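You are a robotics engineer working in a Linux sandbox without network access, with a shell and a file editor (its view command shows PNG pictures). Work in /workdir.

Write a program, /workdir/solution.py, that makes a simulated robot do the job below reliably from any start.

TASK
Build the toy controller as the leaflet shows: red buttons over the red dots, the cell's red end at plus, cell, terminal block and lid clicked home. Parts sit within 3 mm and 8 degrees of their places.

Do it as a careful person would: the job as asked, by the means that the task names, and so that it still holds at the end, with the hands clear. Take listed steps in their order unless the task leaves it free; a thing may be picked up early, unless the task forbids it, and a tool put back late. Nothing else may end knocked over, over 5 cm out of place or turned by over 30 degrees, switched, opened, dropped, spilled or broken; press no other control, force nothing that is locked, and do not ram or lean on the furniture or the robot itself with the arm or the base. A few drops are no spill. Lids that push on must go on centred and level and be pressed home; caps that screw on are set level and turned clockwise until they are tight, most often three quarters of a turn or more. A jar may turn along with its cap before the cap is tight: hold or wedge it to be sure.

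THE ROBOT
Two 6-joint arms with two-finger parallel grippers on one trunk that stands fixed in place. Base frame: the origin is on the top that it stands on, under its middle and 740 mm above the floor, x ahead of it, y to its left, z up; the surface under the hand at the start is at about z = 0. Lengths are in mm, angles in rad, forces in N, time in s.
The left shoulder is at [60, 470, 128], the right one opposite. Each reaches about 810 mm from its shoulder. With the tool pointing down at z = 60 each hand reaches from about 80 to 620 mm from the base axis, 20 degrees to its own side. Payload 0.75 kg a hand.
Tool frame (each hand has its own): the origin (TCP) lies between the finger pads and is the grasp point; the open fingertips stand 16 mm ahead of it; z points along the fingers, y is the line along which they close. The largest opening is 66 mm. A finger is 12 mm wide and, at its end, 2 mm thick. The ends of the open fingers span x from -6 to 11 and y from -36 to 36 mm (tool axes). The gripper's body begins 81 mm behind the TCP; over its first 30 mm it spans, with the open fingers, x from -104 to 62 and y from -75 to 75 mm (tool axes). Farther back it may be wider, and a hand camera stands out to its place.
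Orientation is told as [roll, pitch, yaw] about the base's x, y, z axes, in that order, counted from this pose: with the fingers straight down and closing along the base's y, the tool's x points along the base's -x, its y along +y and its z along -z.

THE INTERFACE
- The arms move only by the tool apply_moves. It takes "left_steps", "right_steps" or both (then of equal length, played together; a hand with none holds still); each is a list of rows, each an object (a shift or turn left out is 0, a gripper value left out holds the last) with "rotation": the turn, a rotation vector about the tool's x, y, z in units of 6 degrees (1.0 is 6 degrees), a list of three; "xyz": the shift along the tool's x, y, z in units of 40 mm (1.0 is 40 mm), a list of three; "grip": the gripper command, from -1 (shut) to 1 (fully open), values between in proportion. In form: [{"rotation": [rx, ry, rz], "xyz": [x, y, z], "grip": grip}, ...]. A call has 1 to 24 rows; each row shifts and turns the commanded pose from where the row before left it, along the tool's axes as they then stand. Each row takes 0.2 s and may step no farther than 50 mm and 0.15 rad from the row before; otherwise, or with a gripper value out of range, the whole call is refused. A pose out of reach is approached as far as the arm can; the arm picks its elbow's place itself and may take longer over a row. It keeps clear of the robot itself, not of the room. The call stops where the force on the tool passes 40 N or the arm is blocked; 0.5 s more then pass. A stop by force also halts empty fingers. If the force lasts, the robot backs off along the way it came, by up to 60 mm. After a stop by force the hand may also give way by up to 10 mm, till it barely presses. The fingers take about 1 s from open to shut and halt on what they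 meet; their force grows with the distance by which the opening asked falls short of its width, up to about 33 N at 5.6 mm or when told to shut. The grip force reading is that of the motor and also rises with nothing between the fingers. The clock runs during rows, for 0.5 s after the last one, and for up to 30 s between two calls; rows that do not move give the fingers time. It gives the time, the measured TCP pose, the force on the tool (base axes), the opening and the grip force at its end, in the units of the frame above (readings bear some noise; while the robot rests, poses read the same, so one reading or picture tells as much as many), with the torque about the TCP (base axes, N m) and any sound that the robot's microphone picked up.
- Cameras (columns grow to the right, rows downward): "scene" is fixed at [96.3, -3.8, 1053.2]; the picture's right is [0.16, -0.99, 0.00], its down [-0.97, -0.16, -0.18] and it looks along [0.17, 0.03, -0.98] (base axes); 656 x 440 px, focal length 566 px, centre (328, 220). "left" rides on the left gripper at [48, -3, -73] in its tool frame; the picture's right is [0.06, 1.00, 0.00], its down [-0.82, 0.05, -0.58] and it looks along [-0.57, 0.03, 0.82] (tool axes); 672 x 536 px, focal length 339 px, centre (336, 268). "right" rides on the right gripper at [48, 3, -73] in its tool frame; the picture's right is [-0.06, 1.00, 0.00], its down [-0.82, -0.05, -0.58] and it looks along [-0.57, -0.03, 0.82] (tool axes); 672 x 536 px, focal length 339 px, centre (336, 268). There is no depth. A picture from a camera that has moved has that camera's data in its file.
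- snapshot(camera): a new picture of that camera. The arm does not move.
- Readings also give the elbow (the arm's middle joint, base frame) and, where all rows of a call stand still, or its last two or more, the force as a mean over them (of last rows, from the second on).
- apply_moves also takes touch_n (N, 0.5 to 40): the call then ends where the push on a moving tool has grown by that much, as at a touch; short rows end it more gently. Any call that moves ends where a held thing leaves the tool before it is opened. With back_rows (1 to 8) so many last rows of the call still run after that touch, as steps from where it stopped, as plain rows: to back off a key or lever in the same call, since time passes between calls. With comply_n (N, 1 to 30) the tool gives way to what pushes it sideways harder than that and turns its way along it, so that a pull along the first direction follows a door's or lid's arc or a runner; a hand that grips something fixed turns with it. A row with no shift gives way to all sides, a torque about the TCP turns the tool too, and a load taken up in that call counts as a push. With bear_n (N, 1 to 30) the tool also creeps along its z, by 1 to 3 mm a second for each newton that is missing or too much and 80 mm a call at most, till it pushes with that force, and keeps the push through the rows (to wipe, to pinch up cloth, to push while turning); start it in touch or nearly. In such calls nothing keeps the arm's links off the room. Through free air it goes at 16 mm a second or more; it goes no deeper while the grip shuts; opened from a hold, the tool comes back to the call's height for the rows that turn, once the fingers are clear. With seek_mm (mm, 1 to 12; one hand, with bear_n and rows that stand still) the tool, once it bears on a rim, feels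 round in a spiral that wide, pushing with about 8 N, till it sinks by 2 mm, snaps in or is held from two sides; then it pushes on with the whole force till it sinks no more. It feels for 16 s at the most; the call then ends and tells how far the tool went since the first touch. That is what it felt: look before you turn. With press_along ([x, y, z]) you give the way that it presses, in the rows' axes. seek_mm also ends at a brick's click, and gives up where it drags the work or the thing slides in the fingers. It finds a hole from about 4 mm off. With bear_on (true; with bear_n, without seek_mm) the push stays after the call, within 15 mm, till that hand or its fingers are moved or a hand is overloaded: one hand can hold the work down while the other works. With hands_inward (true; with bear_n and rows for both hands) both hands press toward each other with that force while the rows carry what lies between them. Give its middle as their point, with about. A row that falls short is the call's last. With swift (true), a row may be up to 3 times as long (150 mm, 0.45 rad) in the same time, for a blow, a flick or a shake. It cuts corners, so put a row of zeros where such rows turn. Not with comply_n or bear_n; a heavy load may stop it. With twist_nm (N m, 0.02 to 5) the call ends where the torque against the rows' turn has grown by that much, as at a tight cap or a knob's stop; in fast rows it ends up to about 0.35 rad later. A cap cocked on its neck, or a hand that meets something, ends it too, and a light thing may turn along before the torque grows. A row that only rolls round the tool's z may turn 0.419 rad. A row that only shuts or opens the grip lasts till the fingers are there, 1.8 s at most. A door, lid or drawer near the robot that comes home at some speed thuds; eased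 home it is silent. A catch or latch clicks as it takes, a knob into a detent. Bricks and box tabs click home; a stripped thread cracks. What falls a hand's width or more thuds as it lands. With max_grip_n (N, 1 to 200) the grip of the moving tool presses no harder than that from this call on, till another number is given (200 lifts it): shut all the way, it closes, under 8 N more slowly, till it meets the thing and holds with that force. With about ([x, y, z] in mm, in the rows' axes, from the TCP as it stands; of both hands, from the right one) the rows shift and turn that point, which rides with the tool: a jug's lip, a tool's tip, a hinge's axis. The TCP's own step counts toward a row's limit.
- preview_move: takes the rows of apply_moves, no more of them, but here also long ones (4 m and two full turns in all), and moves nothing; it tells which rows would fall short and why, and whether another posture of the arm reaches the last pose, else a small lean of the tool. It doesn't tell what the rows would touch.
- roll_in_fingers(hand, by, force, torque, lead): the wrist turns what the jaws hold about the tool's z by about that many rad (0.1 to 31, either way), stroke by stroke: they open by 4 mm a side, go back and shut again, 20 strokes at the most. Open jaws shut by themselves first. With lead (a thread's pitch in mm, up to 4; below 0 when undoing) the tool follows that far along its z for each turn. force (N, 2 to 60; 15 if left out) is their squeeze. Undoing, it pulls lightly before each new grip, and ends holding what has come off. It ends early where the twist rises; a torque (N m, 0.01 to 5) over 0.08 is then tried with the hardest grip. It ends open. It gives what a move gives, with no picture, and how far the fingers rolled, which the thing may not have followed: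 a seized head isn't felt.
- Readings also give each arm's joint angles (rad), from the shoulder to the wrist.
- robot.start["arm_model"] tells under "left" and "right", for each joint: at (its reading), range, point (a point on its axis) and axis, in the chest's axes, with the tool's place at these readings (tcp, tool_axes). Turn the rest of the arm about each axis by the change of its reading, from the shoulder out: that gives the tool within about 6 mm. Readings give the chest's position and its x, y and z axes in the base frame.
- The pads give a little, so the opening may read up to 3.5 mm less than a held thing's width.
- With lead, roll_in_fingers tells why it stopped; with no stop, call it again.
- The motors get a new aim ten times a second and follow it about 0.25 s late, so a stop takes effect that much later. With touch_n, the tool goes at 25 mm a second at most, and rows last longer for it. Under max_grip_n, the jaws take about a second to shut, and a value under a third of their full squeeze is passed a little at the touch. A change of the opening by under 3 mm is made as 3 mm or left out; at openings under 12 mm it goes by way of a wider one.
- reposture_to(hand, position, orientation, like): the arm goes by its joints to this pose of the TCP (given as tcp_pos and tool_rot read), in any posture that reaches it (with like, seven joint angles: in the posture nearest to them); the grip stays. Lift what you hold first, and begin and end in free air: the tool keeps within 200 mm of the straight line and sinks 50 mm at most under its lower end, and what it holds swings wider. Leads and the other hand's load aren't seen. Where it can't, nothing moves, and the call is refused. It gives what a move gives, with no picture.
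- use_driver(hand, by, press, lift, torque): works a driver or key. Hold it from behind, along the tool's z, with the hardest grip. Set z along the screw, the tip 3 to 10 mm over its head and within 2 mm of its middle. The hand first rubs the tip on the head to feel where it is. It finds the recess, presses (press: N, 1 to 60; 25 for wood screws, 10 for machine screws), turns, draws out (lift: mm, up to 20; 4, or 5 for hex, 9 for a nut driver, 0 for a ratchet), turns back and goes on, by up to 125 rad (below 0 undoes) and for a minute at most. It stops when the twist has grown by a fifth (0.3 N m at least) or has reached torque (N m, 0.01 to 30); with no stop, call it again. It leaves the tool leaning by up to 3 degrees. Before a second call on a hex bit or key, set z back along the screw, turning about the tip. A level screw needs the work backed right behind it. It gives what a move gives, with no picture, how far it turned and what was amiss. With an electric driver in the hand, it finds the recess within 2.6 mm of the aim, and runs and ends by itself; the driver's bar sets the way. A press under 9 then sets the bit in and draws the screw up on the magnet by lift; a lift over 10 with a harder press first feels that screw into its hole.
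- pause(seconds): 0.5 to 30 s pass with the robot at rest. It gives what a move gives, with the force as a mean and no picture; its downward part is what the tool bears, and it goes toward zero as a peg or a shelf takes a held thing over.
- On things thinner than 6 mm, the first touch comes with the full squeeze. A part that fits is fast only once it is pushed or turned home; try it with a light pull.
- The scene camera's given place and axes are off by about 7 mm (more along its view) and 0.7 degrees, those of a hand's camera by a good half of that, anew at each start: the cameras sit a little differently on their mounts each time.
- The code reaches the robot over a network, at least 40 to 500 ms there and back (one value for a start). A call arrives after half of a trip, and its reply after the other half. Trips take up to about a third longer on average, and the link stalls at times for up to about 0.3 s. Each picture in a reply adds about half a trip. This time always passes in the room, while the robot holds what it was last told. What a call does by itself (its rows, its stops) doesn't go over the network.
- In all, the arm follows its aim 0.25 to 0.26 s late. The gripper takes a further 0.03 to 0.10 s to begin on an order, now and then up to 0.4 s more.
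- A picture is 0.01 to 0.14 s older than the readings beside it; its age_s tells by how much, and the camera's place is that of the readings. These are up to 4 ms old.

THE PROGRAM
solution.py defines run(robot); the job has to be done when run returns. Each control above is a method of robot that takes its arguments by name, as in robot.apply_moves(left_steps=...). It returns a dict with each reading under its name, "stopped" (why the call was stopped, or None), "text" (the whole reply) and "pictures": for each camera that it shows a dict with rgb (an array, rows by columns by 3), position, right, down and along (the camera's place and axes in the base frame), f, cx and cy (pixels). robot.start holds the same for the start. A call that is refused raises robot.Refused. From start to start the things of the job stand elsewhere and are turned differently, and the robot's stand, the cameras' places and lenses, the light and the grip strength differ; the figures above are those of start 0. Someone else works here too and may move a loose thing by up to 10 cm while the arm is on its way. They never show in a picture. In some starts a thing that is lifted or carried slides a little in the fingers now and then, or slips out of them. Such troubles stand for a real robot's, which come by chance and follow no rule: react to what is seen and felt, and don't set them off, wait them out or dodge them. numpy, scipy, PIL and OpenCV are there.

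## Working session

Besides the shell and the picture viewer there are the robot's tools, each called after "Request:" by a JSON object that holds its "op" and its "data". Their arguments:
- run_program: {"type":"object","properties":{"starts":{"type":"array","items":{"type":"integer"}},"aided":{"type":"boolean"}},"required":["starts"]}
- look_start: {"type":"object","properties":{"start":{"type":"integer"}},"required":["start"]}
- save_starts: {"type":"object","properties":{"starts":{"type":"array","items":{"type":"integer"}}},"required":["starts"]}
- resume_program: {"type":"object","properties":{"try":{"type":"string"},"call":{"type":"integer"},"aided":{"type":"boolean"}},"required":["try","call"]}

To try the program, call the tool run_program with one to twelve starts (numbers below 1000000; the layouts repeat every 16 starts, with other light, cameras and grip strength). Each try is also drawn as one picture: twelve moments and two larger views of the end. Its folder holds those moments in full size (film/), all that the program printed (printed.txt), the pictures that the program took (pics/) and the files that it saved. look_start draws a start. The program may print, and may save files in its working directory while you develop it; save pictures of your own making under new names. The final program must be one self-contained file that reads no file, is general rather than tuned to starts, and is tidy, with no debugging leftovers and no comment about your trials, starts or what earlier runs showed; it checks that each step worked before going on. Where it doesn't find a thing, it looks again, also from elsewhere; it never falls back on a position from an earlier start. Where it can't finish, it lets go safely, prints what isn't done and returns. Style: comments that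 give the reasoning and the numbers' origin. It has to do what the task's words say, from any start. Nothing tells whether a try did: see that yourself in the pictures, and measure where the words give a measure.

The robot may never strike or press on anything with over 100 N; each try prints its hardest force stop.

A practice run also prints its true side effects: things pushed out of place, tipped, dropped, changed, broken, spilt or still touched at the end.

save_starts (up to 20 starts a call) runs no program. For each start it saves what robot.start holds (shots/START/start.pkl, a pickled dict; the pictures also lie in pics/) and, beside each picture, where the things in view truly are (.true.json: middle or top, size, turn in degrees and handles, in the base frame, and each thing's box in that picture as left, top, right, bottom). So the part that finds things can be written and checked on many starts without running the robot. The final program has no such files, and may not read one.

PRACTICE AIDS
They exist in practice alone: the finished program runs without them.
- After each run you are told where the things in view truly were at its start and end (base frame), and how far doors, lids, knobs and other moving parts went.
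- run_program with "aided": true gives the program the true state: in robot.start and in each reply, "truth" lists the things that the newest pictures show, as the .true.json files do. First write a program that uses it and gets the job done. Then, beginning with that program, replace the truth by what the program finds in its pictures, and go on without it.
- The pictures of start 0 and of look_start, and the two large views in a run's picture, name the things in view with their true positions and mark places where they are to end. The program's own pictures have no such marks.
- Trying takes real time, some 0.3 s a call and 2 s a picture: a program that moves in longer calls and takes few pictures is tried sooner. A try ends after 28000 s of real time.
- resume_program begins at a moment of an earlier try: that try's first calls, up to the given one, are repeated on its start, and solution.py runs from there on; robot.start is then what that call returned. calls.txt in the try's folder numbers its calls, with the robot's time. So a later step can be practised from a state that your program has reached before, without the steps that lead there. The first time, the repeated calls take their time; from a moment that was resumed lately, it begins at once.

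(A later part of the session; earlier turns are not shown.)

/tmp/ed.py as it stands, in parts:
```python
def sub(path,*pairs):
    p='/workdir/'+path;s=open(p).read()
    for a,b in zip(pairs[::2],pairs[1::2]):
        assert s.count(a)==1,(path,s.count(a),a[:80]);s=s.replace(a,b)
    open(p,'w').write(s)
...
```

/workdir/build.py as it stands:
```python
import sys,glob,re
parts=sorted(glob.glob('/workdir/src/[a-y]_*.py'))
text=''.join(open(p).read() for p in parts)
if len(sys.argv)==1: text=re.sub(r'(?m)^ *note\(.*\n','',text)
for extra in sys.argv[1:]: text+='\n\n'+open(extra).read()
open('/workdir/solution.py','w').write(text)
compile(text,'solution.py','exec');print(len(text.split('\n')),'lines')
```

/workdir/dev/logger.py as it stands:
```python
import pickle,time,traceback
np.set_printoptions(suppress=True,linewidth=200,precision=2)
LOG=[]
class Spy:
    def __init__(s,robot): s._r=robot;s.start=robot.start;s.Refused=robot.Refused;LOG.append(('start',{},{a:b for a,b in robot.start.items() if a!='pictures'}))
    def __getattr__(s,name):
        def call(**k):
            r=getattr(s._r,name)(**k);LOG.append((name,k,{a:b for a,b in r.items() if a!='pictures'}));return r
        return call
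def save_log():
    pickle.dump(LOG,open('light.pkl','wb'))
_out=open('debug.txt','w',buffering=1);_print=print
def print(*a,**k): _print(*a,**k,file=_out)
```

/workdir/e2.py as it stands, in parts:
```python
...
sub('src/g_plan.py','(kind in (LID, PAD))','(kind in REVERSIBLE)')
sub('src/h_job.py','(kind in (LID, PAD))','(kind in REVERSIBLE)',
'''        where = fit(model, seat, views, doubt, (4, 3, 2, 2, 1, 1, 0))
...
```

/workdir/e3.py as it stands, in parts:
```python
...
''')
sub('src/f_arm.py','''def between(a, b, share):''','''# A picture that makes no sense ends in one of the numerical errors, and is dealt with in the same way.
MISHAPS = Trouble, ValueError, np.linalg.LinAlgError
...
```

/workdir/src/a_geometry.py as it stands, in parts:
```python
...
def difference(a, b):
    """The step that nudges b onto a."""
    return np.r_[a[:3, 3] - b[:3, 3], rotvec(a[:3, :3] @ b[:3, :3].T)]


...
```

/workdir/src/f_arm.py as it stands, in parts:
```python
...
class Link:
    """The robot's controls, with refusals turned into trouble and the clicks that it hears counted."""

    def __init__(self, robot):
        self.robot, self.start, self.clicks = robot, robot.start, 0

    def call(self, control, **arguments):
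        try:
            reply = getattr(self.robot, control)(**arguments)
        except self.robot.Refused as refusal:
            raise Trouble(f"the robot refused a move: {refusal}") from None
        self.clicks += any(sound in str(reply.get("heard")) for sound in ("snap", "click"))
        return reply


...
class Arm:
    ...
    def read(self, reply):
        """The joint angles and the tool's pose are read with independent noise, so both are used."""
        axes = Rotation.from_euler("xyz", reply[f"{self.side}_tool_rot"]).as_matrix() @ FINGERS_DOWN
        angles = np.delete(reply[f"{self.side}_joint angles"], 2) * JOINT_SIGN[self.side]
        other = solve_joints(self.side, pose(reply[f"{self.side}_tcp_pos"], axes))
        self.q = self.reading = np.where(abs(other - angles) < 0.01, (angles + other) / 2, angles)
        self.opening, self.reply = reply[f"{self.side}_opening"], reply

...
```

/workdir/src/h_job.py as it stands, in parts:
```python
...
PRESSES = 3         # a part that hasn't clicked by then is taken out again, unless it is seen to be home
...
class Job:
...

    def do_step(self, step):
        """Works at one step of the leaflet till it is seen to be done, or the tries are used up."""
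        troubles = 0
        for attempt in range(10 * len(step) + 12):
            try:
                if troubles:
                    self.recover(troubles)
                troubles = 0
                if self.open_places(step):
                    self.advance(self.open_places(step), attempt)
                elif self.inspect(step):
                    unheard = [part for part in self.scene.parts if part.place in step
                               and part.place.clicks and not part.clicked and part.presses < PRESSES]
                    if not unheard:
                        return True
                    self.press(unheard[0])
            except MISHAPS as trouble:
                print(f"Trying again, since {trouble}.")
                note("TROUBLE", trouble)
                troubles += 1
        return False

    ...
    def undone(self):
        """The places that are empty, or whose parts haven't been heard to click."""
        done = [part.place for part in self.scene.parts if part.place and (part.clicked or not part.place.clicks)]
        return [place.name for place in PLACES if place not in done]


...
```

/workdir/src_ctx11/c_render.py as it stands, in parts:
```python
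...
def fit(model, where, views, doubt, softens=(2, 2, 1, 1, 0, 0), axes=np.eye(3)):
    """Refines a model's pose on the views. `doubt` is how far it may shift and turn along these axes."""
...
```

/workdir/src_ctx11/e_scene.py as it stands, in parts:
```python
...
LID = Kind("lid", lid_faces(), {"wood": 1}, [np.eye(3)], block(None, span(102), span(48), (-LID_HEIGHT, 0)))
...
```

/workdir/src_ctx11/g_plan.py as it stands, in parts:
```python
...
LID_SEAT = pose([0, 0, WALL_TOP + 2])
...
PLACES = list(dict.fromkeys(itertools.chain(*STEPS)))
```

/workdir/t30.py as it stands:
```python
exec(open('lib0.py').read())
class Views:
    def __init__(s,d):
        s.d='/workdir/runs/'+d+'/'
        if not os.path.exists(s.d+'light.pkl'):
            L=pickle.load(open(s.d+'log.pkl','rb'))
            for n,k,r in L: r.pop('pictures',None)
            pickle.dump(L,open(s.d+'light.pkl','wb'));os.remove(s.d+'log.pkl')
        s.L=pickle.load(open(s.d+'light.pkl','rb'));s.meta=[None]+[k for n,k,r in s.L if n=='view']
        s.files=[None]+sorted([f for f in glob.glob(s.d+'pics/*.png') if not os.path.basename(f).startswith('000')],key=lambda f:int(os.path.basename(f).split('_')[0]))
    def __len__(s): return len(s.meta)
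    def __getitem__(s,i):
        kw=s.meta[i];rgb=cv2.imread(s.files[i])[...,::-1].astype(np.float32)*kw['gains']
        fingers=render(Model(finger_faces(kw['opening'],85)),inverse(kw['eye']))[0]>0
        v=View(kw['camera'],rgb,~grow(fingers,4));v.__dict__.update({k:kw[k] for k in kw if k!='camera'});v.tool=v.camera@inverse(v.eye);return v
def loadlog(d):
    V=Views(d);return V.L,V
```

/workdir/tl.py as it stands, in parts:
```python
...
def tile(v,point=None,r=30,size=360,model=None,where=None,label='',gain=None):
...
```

```bash
cd /workdir; export OMP_NUM_THREADS=1; cat > t93.py <<'EOF'
exec(open('tl.py').read())
np.set_printoptions(suppress=True,precision=2,linewidth=200)
d=sys.argv[1];L,V=loadlog(d)
for k in map(int,sys.argv[2:]):
    v=V[k]
    w=fit(LID.model,LID_SEAT,[v],[1,1,2,.02,.02,.02],(2,1,1,0,0))
    print(k,difference(w,LID_SEAT)*[1,1,1,57,57,57])
EOF
grep -n -E "RESULT lid|PLAN key" runs/022_start2/debug.txt | cut -c1-120; grep -A1 -B2 "RESULT lid" runs/022_start2/debug.txt | head; tail -30 runs/022_start2/debug.txt | grep look; python3 t93.py 022_start2 160 165 170 175 180 183 186 187 188 189 190 191 192 195 200 205
```

```text
432:RESULT lid [-0.18 -0.05 -0.49 -0.54  0.01 -0.07] 0.81 True
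433:PLAN key pad [183.61 165.27  27.  ] [0. 0. 1.] 0.88 right left key pad 1 0.51 None 760.4 22 0.0
459:PLAN key pad [243.61 139.25  27.  ] [0. 0. 1.] 0.93 right left key pad 4 0.56 None 798.2 13 0.0
476:PLAN key pad [184.76  80.15  27.01] [ 0. -0.  1.] 0.93 right left key pad 2 0.63 None 822.5 13 9.95
501:PLAN key pad [174.78  25.37  27.01] [0. 0. 1.] 0.96 right left key pad 3 0.8 None 858.7 22 9.95
540:PLAN key pad [-57.51  30.58  51.2 ] [0.03 0.02 1.  ] 0.93 left left key pad 2 5.09 [ 0.57  0.   -0.82] 647.0 13 0.0
542:PLAN key pad [305.69 111.5   27.  ] [0. 0. 1.] 0.96 right left key pad 2 0.94 None 908.7 13 9.95
566:PLAN key pad [-59.29  30.27  57.45] [-0.  0.  1.] 0.97 left left key pad 2 4.55 [ 0.57  0.   -0.82] 915.7 13 0.0
568:PLAN key pad [224.93  13.1   27.01] [ 0. -0.  1.] 0.93 right left key pad 2 0.95 None 970.6 13 9.95
593:PLAN key pad [-59.31  30.28  57.46] [-0. -0.  1.] 0.94 left left key pad 2 4.55 [-0.24  0.52 -0.82] 977.8 13 0.0
595:PLAN key pad [323.96 -31.48  27.01] [ 0. -0.  1.] 0.98 right left key pad 2 0.75 None 1027.6 13 9.95
657:PLAN key pad [-59.48  29.8   57.45] [-0.  0.  1.] 0.96 left left key pad 2 4.55 [ 0.57  0.   -0.82] 977.8 13 0.0
659:PLAN key pad [291.14  38.53  27.  ] [0. 0. 1.] 0.94 right left key pad 2 1.2 None 1113.9 22 9.95
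683:PLAN key pad [160.57  89.83  27.05] [-0. -0.  1.] 0.95 right left key pad 2 1.12 None 1164.3 13 9.95
708:PLAN key pad [-59.71  30.05  57.45] [ 0. -0.  1.] 0.97 left left key pad 2 4.55 [ 0.57  0.   -0.82] 1121.1 13 0.0
710:PLAN key pad [158.72 129.83  27.07] [ 0. -0.  1.] 0.95 right left key pad 2 1.42 None 1219.1 13 9.95
735:PLAN key pad [-59.6   29.94  45.48] [-0.  0. -1.] 0.93 left None 8.22 [-0.24  0.52 -0.82] 1226.3 22 49.74
737:PLAN key pad [212.17  91.59  27.07] [-0. -0.  1.] 0.96 right left key pad 2 1.12 None 1278.3 13 9.95
762:PLAN key pad [-59.88  29.91  57.45] [-0. -0.  1.] 0.96 left left key pad 2 4.55 [-0.56  0.08 -0.82] 1226.3 13 0.0
764:PLAN key pad [259.34  89.35  27.04] [-0. -0.  1.] 0.99 right left key pad 2 1.14 None 1331.1 13 9.95
810:PLAN key pad [-59.5   30.51  45.51] [ 0.  0. -1.] 0.88 left None 7.77 [ 0.16 -0.55 -0.82] 1226.3 22 49.74
812:PLAN key pad [-59.2   30.31  45.57] [-0.  0. -1.] 0.86 left None 8.17 None 1226.3 22 49.74
824:PLAN key pad [159.73 129.11  27.05] [ 0. -0.  1.] 0.95 right left key pad 2 1.92 None 1412.3 13 9.95
860:PLAN key pad [210.35 130.3   27.06] [-0.  0.  1.] 0.97 right right key pad 2 1.7 None 1483.3 13 0.0
882:PLAN key pad [161.06  90.39  27.05] [-0. -0.  1.] 0.94 right right key pad 1 1.4 None 1520.1 13 0.0
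908:PLAN key pad [212.29  93.66  27.07] [-0.  0.  1.] 0.96 right right key pad 4 1.42 None 1551.1 13 0.0
943:PLAN key pad [-164.52   23.19   17.45] [-0.  1.  0.] 0.93 left right key pad 3 3.33 [-0.24  0.52 -0.82] 1491.1 22 39
945:PLAN key pad [-164.51   22.98   17.33] [0. 1. 0.] 0.9 left right key pad 3 3.38 None 1491.1 22 39.79
fixture [-0.07  0.01] 0.19
fixture [0.01 0.13] 0.17
RESULT lid [-0.18 -0.05 -0.49 -0.54  0.01 -0.07] 0.81 True
PLAN key pad [183.61 165.27  27.  ] [0. 0. 1.] 0.88 right left key pad 1 0.51 None 760.4 22 0.0
   look #289 right grid [-0.43  0.26  0.47] call 846 cpu 302
   look #290 right grid [-0.28 -0.54  0.44] call 848 cpu 303
   look #291 right grid [-0.46 -0.4   0.12] call 850 cpu 305
   look #292 right grid [-0.07 -0.8   0.27] call 852 cpu 306
160 [ 1.13 -0.59 -2.   -0.37 -0.46  0.22]
165 [-0.63 -0.47 -2.11  1.1   0.43  0.05]
170 [0. 0. 0. 0. 0. 0.]
175 [0. 0. 0. 0. 0. 0.]
180 [0. 0. 0. 0. 0. 0.]
183 [-0.84 -0.58 -3.15 -0.71  0.38  0.34]
186 [-1.17 -0.61 -4.07  0.39  1.57  0.17]
187 [-1.26 -0.6  -4.31  0.15  1.42  0.18]
188 [-0.98  0.13 -3.1   0.84  1.02  0.04]
189 [ 0.16  1.36  1.48  2.59 -0.44  0.75]
190 [-0.77  1.07 -4.11 -1.12  2.01  0.84]
191 [ 0.08  2.1   0.39 -1.32 -0.76  1.04]
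192 [-0.9   0.3  -2.41 -1.79 -0.46  0.6 ]
195 [0. 0. 0. 0. 0. 0.]
200 [-0.46  0.17  0.16 -1.34 -0.89  0.16]
205 [-1.2  -0.4  -0.72 -2.34  0.37 -0.31]
```

```bash
cd /workdir; export OMP_NUM_THREADS=1; cat > /tmp/e.py <<'EOF'
exec(open('/workdir/ed.py').read())
sub('src/f_arm.py',
'''    """The robot's controls, with refusals turned into trouble and the clicks that it hears counted."""
''','''    """The robot's controls, with refusals turned into trouble. Counts the catches that are heard to have taken."""
''',
'''        self.clicks += any(sound in str(reply.get("heard")) for sound in ("snap", "click"))
''','''        heard = str(reply.get("heard"))
        self.clicks += heard.count("snap") + heard.count("click") - heard.count("pop")      # a pop: one has let go
''')
sub('src/h_job.py',
'''    def do_step(self, step):
''','''    def unclicked(self):
        """The fitted parts that have yet to click. A pop is put down to the one that was fitted last."""
        parts = [part for place in PLACES if place.clicks for part in self.scene.parts if part.place is place]
        for part in [part for part in parts if part.clicked][max(self.link.clicks, 0):]:
            part.clicked, part.presses = False, 0
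        return [part for part in parts if not part.clicked]

    def do_step(self, step):
''',
'''                    unheard = [part for part in self.scene.parts if part.place in step
                               and part.place.clicks and not part.clicked and part.presses < PRESSES]
''','''                    unheard = [part for part in self.unclicked() if part.presses < PRESSES]
''',
'''        done = [part.place for part in self.scene.parts if part.place and (part.clicked or not part.place.clicks)]
''','''        done = [part.place for part in self.scene.parts if part not in self.unclicked()]
''')
EOF
python3 /tmp/e.py; grep -n "clicked" src/*.py; cat > /tmp/v.py <<'EOF'
exec(open('/workdir/tl.py').read())
ims=[]
for d,ks in(('031_start2116',(123,124,125)),('031_start62',(106,107,108))):
    L,V=loadlog(d)
    for k in ks: ims.append(tile(V[k],r=40,size=400,label=k))
cv2.imwrite('/tmp/m.png',np.vstack([np.hstack(ims[:3]),np.hstack(ims[3:])]))
EOF
python3 /tmp/v.py
```

```text
src/e_scene.py:59:        self.clicked, self.presses = False, 0
src/h_job.py:17:PRESSES = 3         # a part that hasn't clicked by then is taken out again, unless it is seen to be home
src/h_job.py:436:            if self.link.clicks == clicks:      # what has clicked is never pulled at: the housing would come along
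src/h_job.py:438:        part.clicked = self.link.clicks > clicks
src/h_job.py:459:        part.clicked = self.link.clicks > clicks
src/h_job.py:491:        note("RESULT", place.name, error * [1, 1, 1, 57, 57, 57], merit, part.clicked)
src/h_job.py:498:        return part.clicked or merit > 0.4 and in_place
src/h_job.py:563:    def unclicked(self):
src/h_job.py:566:        for part in [part for part in parts if part.clicked][max(self.link.clicks, 0):]:
src/h_job.py:567:            part.clicked, part.presses = False, 0
src/h_job.py:568:        return [part for part in parts if not part.clicked]
src/h_job.py:581:                    unheard = [part for part in self.unclicked() if part.presses < PRESSES]
src/h_job.py:614:        done = [part.place for part in self.scene.parts if part not in self.unclicked()]
```

View /tmp/m.png

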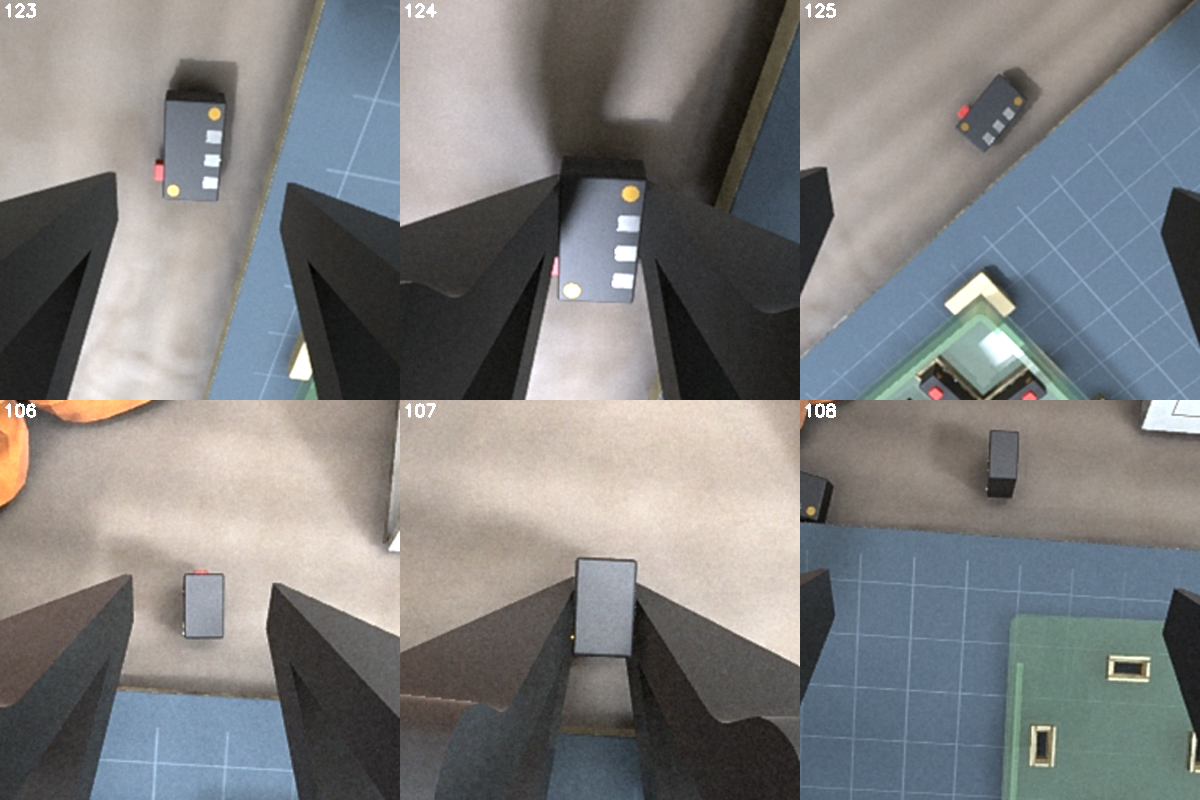

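```bash
cd /workdir; sed -n 1,425p src/e_scene.py
```

```text
# ----------------------------------------------------------------------------- the kinds of part

def edge_points(faces, spacing):
    """Points along all edges of a shape, for testing what it touches."""
    points = []
    for corners, _, _ in faces:
        for a, b in zip(corners, np.roll(corners, 1, 0)):
            points += list(np.linspace(a, b, int(norm(b - a) / spacing) + 2))
    points = np.array(points)
    return points[np.unique((points / spacing * 2).round(), axis=0, return_index=True)[1]]


QUARTER = np.pi / 2
ON_ANY_FACE = [np.eye(3), rx(QUARTER), rx(-QUARTER), ry(QUARTER), ry(-QUARTER), rx(np.pi)]


class Kind:
    """A kind of part: its shape, the weight of each colour in finding it, the ways it may lie."""

    def __init__(self, name, faces, colours, rests, unseen=()):
        self.name, self.model, self.colours = name, Model(faces), colours
        self.solid = faces + list(unseen)
        self.edges = edge_points(self.solid, 5)
        self.radius = norm(self.model.points).max()
        self.weights = np.array([[weight * (material == colour) for colour, weight in colours.items()]
                                 for material in self.model.materials], np.float32)
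        self.resting = np.array([rz(yaw) @ rest for rest in rests for yaw in np.arange(24) * 15 * DEG])


SWITCH = Kind("switch", switch_faces(), {"black": 1, "red": 3}, ON_ANY_FACE[:5] + [rx(np.pi) @ ry(-8 * DEG)])
TERMINAL = Kind("terminal block", terminal_faces(), {"green": 1, "steel": 1.5}, ON_ANY_FACE)
# A pad may also rest on an edge of its cap and the end of its stem.
PAD = Kind("key pad", pad_faces(), {"wood": 1},
           [np.eye(3), rx(QUARTER), ry(QUARTER), rx(np.pi), rx(69 * DEG), ry(63 * DEG)])
LID_HEIGHT = 8.5        # plate and lip
CELL = Kind("cell", cell_faces(), {"blue": 1, "red": 1}, [np.eye(3)])
LID = Kind("lid", lid_faces(), {"wood": 1}, [np.eye(3)], block(None, span(102), span(48), (-LID_HEIGHT, 0)))
REVERSIBLE = (TERMINAL, PAD, LID)        # these are the same when turned end for end
COLLARS = DOTS * [1, 1, 0] + 2 * UP
STAND = Model(stand_faces())
PAD_IN_STAND = pose([0, 0, MAT_TOP + 16])
FULL_STAND = Model(stand_faces() + moved(pad_faces(), PAD_IN_STAND))
# For a part that leans on something: every direction of its z, about 22 degrees apart, and every turn.
TUMBLED = np.array([rz(2.4 * k) @ ry(np.arccos(1 - (k + 0.5) / 40)) @ rz(turn)
                    for k in range(80) for turn in np.arange(16) * 22.5 * DEG])


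class Part:
    """One part on the table, with the views that gave its pose."""

    def __init__(self, kind, where, views=(), merit=1.0):
        self.kind, self.where, self.views, self.merit = kind, where, list(views), merit
        self.place = None       # the place where it is fitted, once it is
        self.on_its_way = False     # it has been put down to be taken anew
        self.failures = []      # (arm, tool pose) of each attempt on it that failed
        self.inspections = 0
        self.clicked, self.presses = False, 0

    @property
    def on_the_work(self):
        return (abs(self.where[:2, 3]) < [102, 48]).all()

    def best_views(self, *more):
        """Up to three of its views: the nearest, then those that add most by their direction."""
        views = self.views + list(more)
        lines = np.array([view.camera[:3, 3] for view in views]).reshape(-1, 3) - self.where[:3, 3]
        novelty, chosen = np.ones(len(views)), []
        for _ in range(min(3, len(views))):
            k = np.argmax(novelty / norm(lines))
            chosen.append(views[k])
            novelty = np.minimum(novelty, norm(unit(lines) - unit(lines[k])))
        return chosen

    def wanted_sight(self):
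        """A direction in which the part should yet be seen before its pose is trusted, or None."""
        if self.kind is LID or self.inspections >= 3:
            return None
        lines = np.array([view.camera[:3, 3] for view in self.views]).reshape(-1, 3) - self.where[:3, 3]
        top = self.where[:3, 2]
        # Only its screws tell which way up the terminal block lies, so its top or foot must be seen from near by.
        if self.kind is TERMINAL and not (abs(lines @ top) / norm(lines) ** 2 > 0.5 / 210).any():
            return -unit(top * np.sign(top[2] + 0.3) * (-1) ** self.inspections * [1, 1, 0] + UP)
        if len(lines) < 2 or self.merit < 0.7:
            sights = np.array([rz(k + 0.4 * self.inspections) @ [0.57, 0, -0.82] for k in range(6)])
            return sights[np.argmin((-unit(lines) @ sights.T).max(0, initial=-1))]
        return None

    def grudge(self, arms):
        """cost[arm, grasp] for being like a grasp that has failed on this part."""
        tools = self.where @ GRASPS[self.kind].tools
        cost = np.full((len(arms), len(tools)), 0.5 * len(self.failures))
        for arm, tool in self.failures:
            cost[arms.index(arm)] += 0.6 * (norm(tools[:, :3, :3] - tool[:3, :3], (1, 2)) < 0.4)
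        return cost


# ----------------------------------------------------------------------------- heights

# The table stands in a corner: the walls are 680 mm or more to the left of the housing, and 450 behind it.
SIDE_WALL = 680
MAP_LOW, MAP_SIZE = np.array([-660, -380]), np.array([1320, 840])      # 1 mm a cell


def stamp(heights, faces, where=np.eye(4)):
    """Raises the height map to the top of a shape."""
    for corners, normal, _ in moved(faces, where):
        if normal[2] > 0.05:
            cells = np.round((corners[:, :2] - MAP_LOW) * 16).astype(np.int32)
            low, high = np.maximum(cells.min(0) // 16 - 1, 0), cells.max(0) // 16 + 3
            patch = heights[low[1]:high[1], low[0]:high[0]]
            if patch.size:
                face = cv2.fillConvexPoly(np.zeros_like(patch), cells - 16 * low, float(corners[:, 2].max()), shift=4)
                np.maximum(patch, face, out=patch)
    return heights


def height_at(heights, points):
    x, y = (np.clip((points[..., k] + (0.5 - MAP_LOW[k])).astype(np.int32), 0, MAP_SIZE[k] - 1) for k in (0, 1))
    return heights[y, x]


def widen(heights, by):
    return cv2.dilate(heights, cv2.getStructuringElement(cv2.MORPH_ELLIPSE, (2 * by + 1,) * 2))


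COARSE_MAP = np.dstack([*np.meshgrid(*(np.arange(1, n, 3) + low for low, n in zip(MAP_LOW, MAP_SIZE))),
                        np.zeros(MAP_SIZE[::-1] // 3)])
LEAFLET_X = np.array([-90, 395])
GROUND = stamp(np.zeros(MAP_SIZE[::-1], np.float32),
               FIXTURES.faces + WALLS.faces + block(None, span(102), span(48), (MAT_TOP, FLOOR)))


# ----------------------------------------------------------------------------- finding parts

PITCH = 1.1     # mm a pixel of the templates
NEUTRAL = 127   # evidence is kept in bytes; this value speaks neither for a part nor against it


def template(kind, where, camera, window, scale):
    """Weights that reward the part's colours within its outline and its main colour's absence round it."""
    shades = render(kind.model, inverse(camera) @ where, window, scale)[0]
    weights = kind.weights[shades]
    weights[grow(shades, 2) & (shades == 0), 0] = -0.4
    return weights


def patch_round(kind, view, point, radius):
    """The view's evidence for this kind round a point, with the window and scale that it is cut at."""
    scale = apply(inverse(view.camera), point)[2] / FOCAL / PITCH
    half = int(1.25 * radius / PITCH) + 3
    middle = project(view.camera, point)
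    to_picture = np.c_[np.eye(2) / scale, middle - (half - 0.5) / scale - 0.5]
    patch = cv2.warpAffine(view.evidence[kind], to_picture, (2 * half, 2 * half),
                           flags=cv2.INTER_LINEAR | cv2.WARP_INVERSE_MAP, borderValue=(NEUTRAL,) * 4)
    patch = patch.reshape(2 * half, 2 * half, -1).astype(np.float32) / NEUTRAL - 1
    return patch, (*(middle - half / scale), *(middle + half / scale)), scale


def agreement(kind, where, view):
    """The evidence that the view gives for this pose, and the most that it could give."""
    patch, window, scale = patch_round(kind, view, where[:3, 3], kind.radius)
    weights = template(kind, where, view.camera, window, scale)
    return (weights * patch).sum(), abs(weights * patch).sum() + 1


def merit_of(kind, where, view):
    """From -1 to 1. A true pose gets about 0.8, since edges blur; empty ground gets less than 0."""
    return np.divide(*agreement(kind, where, view))


def misfit(model, where, view, painting="painted"):
    """How unlike the picture the model's painting is (or the bare background, painted in its stead)."""
    shown = imitate(model, where, view, 0.5)
    if shown is None:
        return 2.0
    return np.log(((shown["real"] - shown[painting]) ** 2).sum(-1)[shown["used"]] / 200 + 1).mean()


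def guesses(kind, seed, views, rotations, ground, most):
    """The best poses near the seed, of all in which the part, so turned, touches the ground."""
    shifts = np.array(list(itertools.product(np.arange(-12, 13) * 1.3, np.arange(-12, 13) * 1.3, [0])))
    places = np.empty((len(rotations), len(shifts), 3), np.float32)
    for k, axes in enumerate(rotations):
        outline = (kind.edges @ axes.T).astype(np.float32)
        places[k] = seed + shifts
        places[k, :, 2] = (height_at(ground, places[k, :, None] + outline) - outline[:, 2]).max(1)
    scores = np.zeros(places.shape[:2])
    for view in views:
        _, window, scale = patch_round(kind, view, seed, kind.radius)
        templates = np.array([template(kind, pose(seed, axes), view.camera, window, scale) for axes in rotations])
        patch = patch_round(kind, view, seed, kind.radius + 20)[0]
        slid = np.lib.stride_tricks.sliding_window_view(patch, templates.shape[1:])[:, :, 0]
        maps = np.tensordot(templates, slid, ((1, 2, 3), (2, 3, 4)))
        cells = (project(view.camera, places) - project(view.camera, seed)) * scale + len(slid) // 2
        u, v = np.moveaxis(np.clip(cells.round().astype(int), 0, len(slid) - 1), -1, 0)
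        scores += maps[np.arange(len(rotations))[:, None], v, u]
    found = []
    for k in np.argsort(-scores.max(1))[:12 * most]:
        if all(norm(rotvec(rotations[k] @ other[:3, :3].T)) > 0.5 for other in found):
            found.append(pose(places[k, scores[k].argmax()], rotations[k]))
    return found[:most]


def examine(kind, seed, views, ground):
    """The part that explains these views best round the seed: lying flat, or else leaning on something."""
    def judged(where, handicap):
        evidence, most = np.sum([agreement(kind, where, view) for view in views], 0)
        unlike = np.mean([misfit(kind.model, where, view) for view in views])
        return evidence * np.exp(-0.5 * unlike) * handicap, Part(kind, where, views, evidence / most)

    softens = (2, 2, 1.5, 1, 1, 0)
    results = [judged(fit(kind.model, guess, views, [3, 3, 0.05, 0.002, 0.002, 0.2], softens), 1)
               for guess in guesses(kind, seed, views, kind.resting, ground, 4)]
    # Sunk in its place, the part rests on no ground that the guesses know of.
    results += [judged(fit(kind.model, place.seat, views, [2, 2, 3, 0.1, 0.1, 0.1], (1.5, 1, 1, 0, 0)), 1)
                for place in PLACES if place.kind is kind and norm((place.seat[:3, 3] - seed)[:2]) < 15]
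    best = max(results, key=lambda result: result[0])[1]
    uneven = np.ptp(height_at(ground, apply(best.where, 1.4 * kind.edges))) > 2
    if best.merit < (0.9 if uneven else 0.65) and len(views) > 1:
        tumbled = TUMBLED[::1 + 15 * (kind is CELL)]        # the round cell has no turn about its length
        # A free pose always fits a little better than one that lies flat, hence the handicap.
        results += [judged(fit(kind.model, guess, views, [3, 3, 3, 0.2, 0.2, 0.2], (2,) + softens), 0.94)
                    for guess in guesses(kind, best.where[:3, 3], views[:2], tumbled, ground, 6)]
    return max(results, key=lambda result: result[0])[1]


def blobs(mask, camera, height):
    """Middles and areas (mm2) of a mask's patches, taken to lie at this height."""
    _, _, stats, middles = cv2.connectedComponentsWithStats(mask.astype(np.uint8))
    points = on_plane(camera, middles[1:] + 0.5, height)
    return points, stats[1:, cv2.CC_STAT_AREA] * (apply(inverse(camera), points)[:, 2] / FOCAL) ** 2


def seeds_in(mask, camera, ground):
    """Where parts may lie: just over the ground behind the thickest point of each patch of the mask.

    A patch's middle would not do, since a dark part runs together with the shadow along the mat's edge.
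    """
    mask = cv2.morphologyEx(mask.view(np.uint8), cv2.MORPH_OPEN, np.ones((4, 4)))
    _, labels, stats, _ = cv2.connectedComponentsWithStats(mask)
    thickness = blur(mask.astype(np.float32), 5 * FOCAL / max(camera[2, 3], 100))
    seeds = []
    for k in np.nonzero(stats[1:, cv2.CC_STAT_AREA] > 40)[0] + 1:
        pixel = np.unravel_index(np.argmax(thickness * (labels == k)), mask.shape)[::-1]
        line = on_plane(camera, [pixel], np.arange(60, 4, -1.0)[:, None])
        point = line[np.argmax(line[:, 2] <= height_at(ground, line) + 7)]
        # The smallest face of any part has about 100 mm2.
        if 70 < stats[k, cv2.CC_STAT_AREA] * (apply(inverse(camera), point)[2] / FOCAL) ** 2 < 3000:
            seeds.append(point)
    return seeds


class Scene:
    """What is known of the table: the parts, and how high things stand on it."""

    def __init__(self):
        self.parts = []
        self.missed = []        # (kind, spot) where a part was last known before it went missing
        self.base = NOMINAL_BASE
        self.cloth_votes, self.leaflet_feet = np.zeros((2, *COARSE_MAP.shape[:2])), []

    def note_surroundings(self, view):
        """Off the mat stand a leaflet (white) and cloths (orange, yellow); both are to be kept clear of."""
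        seen = view.shows(COARSE_MAP) & (norm(COARSE_MAP - view.camera[:3, 3]) < 420)
        u, v = project(view.camera, COARSE_MAP[seen]).astype(int).T
        self.cloth_votes[:, seen] += [view.likeness["cloth"][v, u] > 0, view.likeness["cloth"][v, u] <= 0]
        white = np.zeros(seen.shape, np.uint8)
        white[seen] = (view.likeness["white"][v, u] > 0) & (COARSE_MAP[seen, 1] > MAT_Y[1] + 8)
        first = white.argmax(0)
        # A column's first white cell is the leaflet's foot only if the bare table before it is seen.
        columns = np.nonzero(white.any(0) & seen[first - 3, np.arange(len(first))])[0]
        self.leaflet_feet += [y for x, y, _ in COARSE_MAP[first[columns], columns] if y < 300 and x < LEAFLET_X[1]]

    def far_edge(self, x):
        """Where the open table ends. Till the leaflet is seen, it may stand right behind the mat."""
        if not LEAFLET_X[0] < x < LEAFLET_X[1]:
            return MAT_Y[1] + 90
        return np.percentile(self.leaflet_feet, 25) - 7 if len(self.leaflet_feet) > 30 else MAT_Y[1] + 15

    def surroundings(self):
        """Heights of what stands round the mat. A crumpled cloth is taken to rise steeply from its rim."""
        cloth = (self.cloth_votes[0] > 3 * self.cloth_votes[1]).view(np.uint8)
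        cloth = cv2.morphologyEx(cloth, cv2.MORPH_CLOSE, np.ones((7, 7)))
        cloth = cv2.resize(cloth, MAP_SIZE.tolist(), interpolation=cv2.INTER_NEAREST)
        heights = np.clip(1.5 * (cv2.distanceTransform(cloth, cv2.DIST_L2, 3) - 3), 0, 60)
        # The leaflet is an A3 sheet that leans back by 30 degrees.
        sheet = np.clip(1.75 * (np.arange(MAP_SIZE[1]) + MAP_LOW[1] - self.far_edge(0)), 0, 270)
        behind = slice(*(LEAFLET_X - MAP_LOW[0]))
        heights[:, behind] = np.maximum(heights[:, behind], sheet[:, None])
        heights[:, 0] = heights[-20:] = 600       # the room's walls
        # The camera's post and the arms' feet, with the berth that the robot itself gives them.
        for middle, radius, height in [(np.zeros(3), 50, 400)] + [(shoulder, *size) for shoulder in SHOULDER.values()
                                                                  for size in ((118, 95), (70, 140))]:
            cv2.circle(heights, (apply(self.base, middle)[:2] - MAP_LOW).astype(int).tolist(), radius, height, -1)
        return heights

    def heights(self, but=None):
        heights = np.maximum(GROUND, self.surroundings())
        for part in self.parts:
            if part is not but:
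                stamp(heights, part.kind.solid, part.where)
        return heights

    def loose(self, kind):
        return [part for part in self.parts if part.kind is kind and part.place is None]

    def ground(self):
        """Heights of all that a loose part may lie on."""
        heights = GROUND.copy()
        for part in self.parts:
            if part.place is not None or part.kind is LID:
                stamp(heights, part.kind.solid, part.where)
        return heights

    def weigh(self, view):
        """Gives the view its evidence for each kind; what is fixed or fitted speaks for no loose part."""
        materials = np.array(FIXTURES.materials)
        explained = {colour: (materials == colour)[view.fixtures[0]] for colour in view.likeness}
        view.evidence = {}
        for kind in (LID, CELL, TERMINAL, SWITCH, PAD):
            evidence = np.dstack([np.minimum(view.likeness[colour], ~grow(explained[colour], 2)) * view.usable
                                  for colour in kind.colours])
            view.evidence[kind] = np.round(NEUTRAL * (evidence + 1)).astype(np.uint8)
            if kind is LID:
                for part in self.parts:
                    if part.place is not None or part.kind is LID:
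                        for colour in part.kind.colours:
                            explained[colour] |= silhouette(part.kind.model, part.where, view.camera)

    def find_lid(self, view, focus):
        """The lid is see-through; it is found by the pattern of its eight collars."""
        for lid in self.loose(LID):
            seen = view.shows(apply(lid.where, COLLARS)).sum() * (norm((lid.where - view.camera)[:3, 3]) < 330)
            if seen < 5 and lid is not focus:
                return
            self.parts.remove(lid)
            where = fit(LID.model, lid.where, [view], [3, 3, 1, 0.01, 0.01, 0.05], (3, 2, 2, 1, 1, 0))
            if merit_of(LID, where, view) > 0.4:
                self.parts.append(Part(LID, where, [view]))
                self.parts[-1].failures = lid.failures
                return
            self.missed.append((LID, lid.where[:3, 3]))
        points, areas = blobs(view.likeness["wood"] * view.usable > 0, view.camera, MAT_TOP + LID_HEIGHT + 1)
        points = points[(areas > 40) & (areas < 230) & (points[:, 1] < 290) & (norm(points - view.camera[:3, 3]) < 380)]
        best = 4.3, None        # five collars must agree on the lid's middle
        for yaw in np.arange(-60, 60) * 1.5 * DEG:
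            middles = (points[:, None] - COLLARS @ rz(yaw).T).reshape(-1, 3)
            votes = np.exp(-(norm(middles[:, None] - middles) / 4) ** 4).sum(1)
            if len(votes) and votes.max() > best[0]:
                best = votes.max(), pose([*middles[votes.argmax(), :2], MAT_TOP + LID_HEIGHT], rz(yaw))
        if best[1] is not None:
            where = fit(LID.model, best[1], [view], [3, 3, 0.3, 0.003, 0.003, 0.05])
            if merit_of(LID, where, view) > 0.4:
                self.parts.append(Part(LID, where, [view]))

    def update(self, view, focus=None):
        """Checks the known parts against a new view and looks for others; `focus` is examined afresh."""
        self.weigh(view)
        if not any(part.kind is LID and part.place is not None for part in self.parts):
            self.find_lid(view, focus)
            self.weigh(view)
        self.note_surroundings(view)
        ground = self.ground()
        for kind in (CELL, TERMINAL, SWITCH, PAD):
            self.update_kind(kind, view, ground, focus)
        del view.likeness       # views are kept, and this is most of their bulk

    def update_kind(self, kind, view, ground, focus):
        """Drops the parts that the view belies, and examines whatever colour is then left unexplained."""
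        def plain(where):       # beyond 330 mm a pixel is wider than a millimetre
            return norm(where[:3, 3] - view.camera[:3, 3]) < 330 and view.shows(apply(where, kind.edges)).mean() > 0.85

        def worth_a_look(point):
            if not (abs(point[0]) < 425 and -190 < point[1] < self.far_edge(point[0])):       # cables lie beyond
                return False
            return plain(pose(point + 10 * UP)) or any(norm((old.where[:3, 3] - point)[:2]) < 15 for old in earlier)

        def add(part):
            for old in self.loose(kind) + earlier:
                if norm((old.where - part.where)[:2, 3]) < 9:
                    part.failures, part.on_its_way, part.inspections = old.failures, old.on_its_way, old.inspections
                    if old in self.parts:
                        self.parts.remove(old)
            self.parts.append(part)

        earlier = []
        for part in self.loose(kind):
            if plain(part.where) or part is focus and view.shows(apply(part.where, kind.edges)).mean() > 0.5:
                if merit_of(kind, part.where, view) < 0.7 or part is focus:
                    self.parts.remove(part)
                    earlier.append(part)
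                else:
                    part.views = part.best_views(view)
        if kind is PAD:
            for stand in STANDS:
                if plain(stand @ PAD_IN_STAND) and misfit(FULL_STAND, stand, view) < 0.7 * misfit(STAND, stand, view):
                    add(Part(PAD, stand @ PAD_IN_STAND, [view]))
        left = (view.evidence[kind][..., :1 + (kind is not TERMINAL)] > NEUTRAL).any(-1)
        for part in self.loose(kind):
            left &= ~grow(silhouette(kind.model, part.where, view.camera), 4)
        tried = []
        while True:
            seeds = [old.where[:3, 3] for old in earlier]
            seeds += filter(worth_a_look, seeds_in(left, view.camera, ground))
            seeds = [point for point in seeds if all(norm(point - other) > 3 for other in tried)]
            if not seeds:
                break
            tried.append(seeds[0])
            nearby = [old for old in earlier if norm((old.where[:3, 3] - seeds[0])[:2]) < 22]
            found = []
            for views in [[view] + old.best_views() for old in nearby if old.views][:1] + [[view]]:
                part = examine(kind, seeds[0], views, ground)
                now = merit_of(kind, part.where, view)
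                stands_out = misfit(kind.model, part.where, view, "background") - misfit(kind.model, part.where, view)
                if part.merit > 0.5 and stands_out > 0.3:       # a shadow may have the colour, but not the edges
                    found.append((now + 0.2 * (len(views) > 1), part))
                    if now > 0.6:       # or else it may have been moved since the older views
                        break
            if found:
                add(max(found, key=lambda entry: entry[0])[1])
                left &= ~grow(silhouette(kind.model, self.parts[-1].where, view.camera), 4)
        self.missed += [(kind, old.where[:3, 3]) for old in earlier
                        if all(norm((old.where - part.where)[:2, 3]) > 22 for part in self.loose(kind))]
```

```bash
cd /workdir; sed -n 1,250p src/c_render.py
```

```text
# ----------------------------------------------------------------------------- pictures and rendering

FOCAL, CENTRE, SIZE = 339.0, np.array([336.0, 268.0]), (672, 536)     # the hand cameras' lens
MAT_COLOUR = np.array([70, 85, 100], np.float32)      # pictures are balanced to give the mat this colour


class View:
    """A hand picture in balanced colours, with the camera's pose and the pixels that can be trusted."""

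    def __init__(self, camera, rgb, usable):
        self.camera, self.rgb, self.usable = camera, rgb, usable
        self.doubt = 0.0        # of the camera's place (mm)
        self.evidence = {}      # for each kind of part, see Scene.weigh

    def likeness(self):
        """For each material, how much each pixel looks like it (-1 to 1), by its log colour ratios."""
        light = np.log(blur(self.rgb, 0.7) + 6)
        level, a, b = light[..., 1], light[..., 0] - light[..., 1], light[..., 2] - light[..., 1]

        def all_of(*terms):
            return np.clip(np.min(terms, 0), -1, 1)

        # Ratios don't change in shade. Each limit lies between a material's ratios and its neighbours':
        # the mat is at (a, b) = (-0.17, 0.15), the table at (0.05, -0.05), black plastic between them.
        sheen = all_of((0.065 - np.hypot(a + 0.045, b - 0.055)) / 0.025, (4.75 - level) / 0.15)
        green = all_of((-0.38 - a) / 0.12, (-0.08 - b) / 0.1)
        bright = np.clip((level - 4.7) / 0.4, 0, 1)
        red = all_of((a - 0.4) / 0.2, (b + 0.3) / 0.1)
        halo = all_of(np.zeros_like(a), grow(red > 0, 3) - 1.0, -red)       # round a button, red bleeds into black
        return {"red": red, "blue": all_of((b - 0.33) / 0.1),
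                "green": green, "steel": -green,
                "wood": all_of((0.07 * bright - 0.11 - b) / 0.04, (b + 0.45) / 0.05, (0.13 - abs(a - 0.01)) / 0.04),
                "black": np.max([sheen, halo, all_of((3.7 - level) / 0.35, (0.3 - abs(a)) / 0.1)], 0),
                "white": all_of((level - 4.95) / 0.1, (0.1 - abs(a)) / 0.03, (0.1 - abs(b - 0.04)) / 0.03),
                "cloth": all_of((-0.42 - b) / 0.1, (a + 0.2) / 0.1)}

    def fixtures(self):
        """Shades and 1/depth of the mat and all that is fixed to it."""
        shades, nearness = render(FIXTURES, inverse(self.camera))
        return shades, np.maximum(nearness, render(WALLS, inverse(self.camera))[1])

    def shows(self, points):
        """Which of these points lie in the trusted part of the picture, not behind something fixed."""
        pixels, depths = project(self.camera, points), apply(inverse(self.camera), points)[..., 2]
        u, v = np.moveaxis(np.clip(pixels, 0, np.array(SIZE) - 1).astype(int), -1, 0)
        inside = ((pixels > 2) & (pixels < np.array(SIZE) - 2)).all(-1)
        return inside & self.usable[v, u] & (self.fixtures[1][v, u] * (depths - 3) < 1)

    def shows_colour(self, material, point):
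        u, v = np.clip(project(self.camera, point), 0, np.array(SIZE) - 1).astype(int)
        return self.likeness[material][v, u] > 0

    def without(self, *things):
        """The same view, not trusted where these (model, pose) pairs stand in it."""
        usable = self.usable
        for model, where in things:
            usable = usable & ~grow(silhouette(model, where, self.camera), 2)
        view = copy.copy(self)
        view.usable = usable
        return view


def blur(image, sigma):
    return cv2.GaussianBlur(image, (0, 0), sigma, borderType=cv2.BORDER_REPLICATE) if sigma else image


def grow(mask, by):
    return cv2.dilate(mask.astype(np.uint8), np.ones((2 * by + 1,) * 2, np.uint8)) > 0


def sample(image, pixels):
    return cv2.remap(image, (pixels - 0.5).astype(np.float32), None, cv2.INTER_LINEAR)


def rays(pixels):
    return np.c_[(np.asarray(pixels) - CENTRE) / FOCAL, np.ones(len(pixels))]


def project(camera, points):
    local = apply(inverse(camera), points)
    return local[..., :2] / np.maximum(local[..., 2:], 1e-3) * FOCAL + CENTRE


def on_plane(camera, pixels, height):
    """Where these pixels' rays meet a level plane (very far off for rays that don't go down)."""
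    directions = rays(pixels) @ camera[:3, :3].T
    return camera[:3, 3] + directions * ((height - camera[2, 3]) / np.minimum(directions[:, 2:], -1e-3))


def render(model, M, window=(0, 0, *SIZE), scale=1.0):
    """Shade number and 1/depth over a window of the picture, for the model at M in the camera's frame."""
    x0, y0, x1, y1 = window
    X, Y = ((((np.arange(round((b - a) * scale)) + 0.5) / scale + a - c) / FOCAL).astype(np.float32)
            for a, b, c in ((x0, x1, CENTRE[0]), (y0, y1, CENTRE[1])))
    shades, nearness = np.zeros((len(Y), len(X)), np.uint8), np.zeros((len(Y), len(X)), np.float32)
    corners, normals = apply(M, model.corners), model.normals @ M[:3, :3].T
    offsets = model.offsets + normals @ M[:3, 3]
    front = np.nonzero((offsets < -1e-3) & (corners[..., 2].min(1) > 3))[0]
    corners, planes = corners[front], (normals[front] / offsets[front, None]).astype(np.float32)
    flat = corners[..., :2] / corners[..., 2:]
    columns = np.searchsorted(X, [flat[..., 0].min(1), flat[..., 0].max(1)])
    rows = np.searchsorted(Y, [flat[..., 1].min(1), flat[..., 1].max(1)])
    # Each edge bounds its face from the left or from the right; `cuts` is where, row by row.
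    edges = np.cross(np.roll(corners, -1, 1), corners)
    slope = np.where(abs(edges[..., :1]) < 1e-6, 1e-6, edges[..., :1])
    cuts = -(edges[..., 1:2] * Y + edges[..., 2:] + 1e-3) / slope
    lefts, rights = np.where(slope > 0, cuts, -9).max(1), np.where(slope < 0, cuts, 9).min(1)
    for i in np.nonzero((columns[1] > columns[0]) & (rows[1] > rows[0]))[0]:
        u, v = slice(*columns[:, i]), slice(*rows[:, i])
        near = planes[i, 0] * X[u] + (planes[i, 1] * Y[v, None] + planes[i, 2])
        seen = (X[u] >= lefts[i, v, None]) & (X[u] <= rights[i, v, None]) & (near > nearness[v, u])
        np.copyto(nearness[v, u], near, where=seen)
        shades[v, u][seen] = model.shade[front[i]]
    return shades, nearness


def silhouette(model, where, camera):
    return render(model, inverse(camera) @ where)[0] > 0


def window_round(camera, points, margin):
    local = apply(inverse(camera), points)
    pixels = project(camera, points)[local[:, 2] > 3]
    if not len(pixels):
        return None
    low, high = np.maximum(pixels.min(0) - margin, 0), np.minimum(pixels.max(0) + margin, SIZE)
    return (*low.astype(int), *high.astype(int)) if (high - low).min() > margin + 2 else None


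def crop(image, window):
    return image[window[1]:window[3], window[0]:window[2]]


def imitate(model, where, view, soften):
    """Paints the model as the view's camera would see it, to be compared with the real picture.

    Nothing is assumed about the light: each shade gets the colour that suits the picture best, and
    the background is carried in from round the outline. Both pictures are blurred by `soften`.
    """
    window = window_round(view.camera, apply(where, model.points), 8 + 3 * soften)
    if window is None:
        return None
    shades, nearness = render(model, inverse(view.camera) @ where, window, 3)
    nearness = nearness[1::3, 1::3]
    hidden = (nearness > 0) & (crop(view.fixtures[1], window) * (1 - 3 * nearness) > nearness)
    real, usable = crop(view.rgb, window), crop(view.usable, window) & ~hidden
    present = np.nonzero(np.bincount(shades.ravel())[1:])[0] + 1
    if not len(present):
        return None
    sigma = np.hypot(0.7, soften)       # 0.7 px is the cameras' own blur
    cover = [cv2.resize((shades == k).view(np.uint8) * np.uint8(255), real.shape[1::-1],
                        interpolation=cv2.INTER_AREA).astype(np.float32) / 255 for k in present]
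    outside = ((blur(sum(cover), 0.6 * sigma + 0.4) < 0.03) & usable).astype(np.float32)
    cover = np.stack([blur(c, sigma) for c in cover], -1)
    solid = cover.sum(-1)
    used = (solid > 0.02) & (blur(usable.astype(np.float32), sigma) > 0.97)
    if used.sum() < 30:
        return None
    known = np.dstack([real * outside[..., None], outside])
    known = blur(known, 2.5) + 0.02 * cv2.blur(known, (25, 25))
    background = known[..., :3] / (known[..., 3:] + 1e-9)
    behind = (1 - solid)[..., None] * background
    real = blur(real, soften)
    A, wanted, weight = cover[used], (real - behind)[used], np.ones(used.sum(), np.float32)
    for _ in range(2):
        weighted = A * weight[:, None]
        colours = np.linalg.solve(weighted.T @ A + 0.3 * np.eye(len(present)),
                                  weighted.T @ wanted + 0.3 * wanted.sum(0) / A.sum()).astype(np.float32)
        misfit = ((wanted - A @ colours) ** 2).sum(1)
        weight = 1 / (1 + misfit / (4 * np.median(misfit) + 1))
    # The facets that stand for a round side have no edges in the real picture.
    materials = np.array(model.materials)[present]
    smooth = np.max([cover[..., materials == material].sum(-1) for material in ("blue", "red", "white")], 0) > 0.97
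    return dict(real=real, painted=cover @ colours + behind, background=background, used=used, window=window,
                nearness=nearness, smooth=smooth)


def pull_of_view(model, where, view, soften):
    """Normal equations for the nudge of the model that makes its painting more like the picture."""
    shown = imitate(model, where, view, soften)
    if shown is None:
        return np.zeros((6, 6)), np.zeros(6)
    reach = 2 * int(2 * np.hypot(1, soften)) + 1
    nearness = cv2.dilate(shown["nearness"], np.ones((reach, reach), np.uint8))
    gx, gy = (cv2.Sobel(shown["painted"], -1, a, 1 - a, ksize=1) / 2 for a in (1, 0))
    contrast = (gx * gx + gy * gy).sum(-1)
    edge = shown["used"] & ~shown["smooth"] & (nearness > 0) & (contrast > 0.5)
    if edge.sum() < 10:
        return np.zeros((6, 6)), np.zeros(6)
    ray = rays(np.argwhere(edge)[:, ::-1] + 0.5 + shown["window"][:2])
    near, axes = nearness[edge][:, None], view.camera[:3, :3]
    lever = apply(view.camera, ray / near) - where[:3, 3]
    J = 0
    for k, gradient in enumerate((gx, gy)):
        flow = (axes[:, k] - ray[:, k:k + 1] * axes[:, 2]) * FOCAL * near
        J = J - gradient[edge][..., None] * np.c_[flow, np.cross(lever, flow)][:, None]
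    error = (shown["real"] - shown["painted"])[edge]
    misfit = (error ** 2).sum(1)
    # Glare, shadows and stray things count little; neighbouring pixels are not independent.
    weight = 1 / (np.median(misfit) + 0.05 * contrast[edge] + 2 + misfit / 3) / (6 + 6 * soften ** 2)
    J = J.reshape(-1, 6)
    weighted = J.T * np.repeat(weight, 3)
    return weighted @ J, weighted @ error.ravel()


def fit(model, where, views, doubt, softens=(2, 2, 1, 1, 0, 0), axes=np.eye(3)):
    """Refines a model's pose on the views. `doubt` is how far it may shift and turn along these axes."""
    expected, both = where, np.kron(np.eye(2), axes)
    prior = both / np.array(doubt, float) ** 2 @ both.T
    for soften in softens:
        H, g = prior.copy(), prior @ difference(expected, where)
        for view in views:
            more_H, more_g = pull_of_view(model, where, view, soften)
            H, g = H + more_H, g + more_g
        # The colours adapt to a misplaced model and so damp each step; 1.25 makes up for it.
        where = nudged(where, 1.25 * np.linalg.solve(H, g))
    return where


def fit_about(faces, point, where, *arguments):
    """As fit, for a shape that turns about this point of itself."""
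    return fit(Model(moved(faces, pose(-point))), where @ pose(point), *arguments) @ pose(-point)


def edge_match(model, where, view, shifts):
    """How sharply the picture changes across the model's edges (0 to 1), for each of these shifts of it."""
    window = window_round(view.camera, apply(where, model.points), 4)
    shades, nearness = render(model, inverse(view.camera) @ where, window, 2)
    light, steps = np.log(view.rgb + 8), []
    for across in np.eye(2, dtype=int):
        next_shades, next_nearness = (np.roll(image, -across[::-1], (0, 1)) for image in (shades, nearness))
        v, u = np.nonzero(shades != next_shades)
        ray = rays((np.c_[u, v] + 0.5 + across / 2) / 2 + window[:2])
        points = apply(view.camera, ray / np.maximum(nearness, next_nearness)[v, u, None])
        pixels = project(view.camera, points + shifts[:, None])
        steps.append(norm(sample(light, pixels + across) - sample(light, pixels - across)))
    return np.tanh(np.hstack(steps) / 0.35).mean(1)


# ----------------------------------------------------------------------------- the mat's grid

def line_points(rgb, where):
    """Sub-pixel points on thin bright lines, with the lines' normals.

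    Across a line the light curves more than the cameras' grain makes it do, and peaks within the pixel.
    """
```

```bash
cd /workdir; python3 build.py dev/logger.py dev/run.py
```

```text
2301 lines
```

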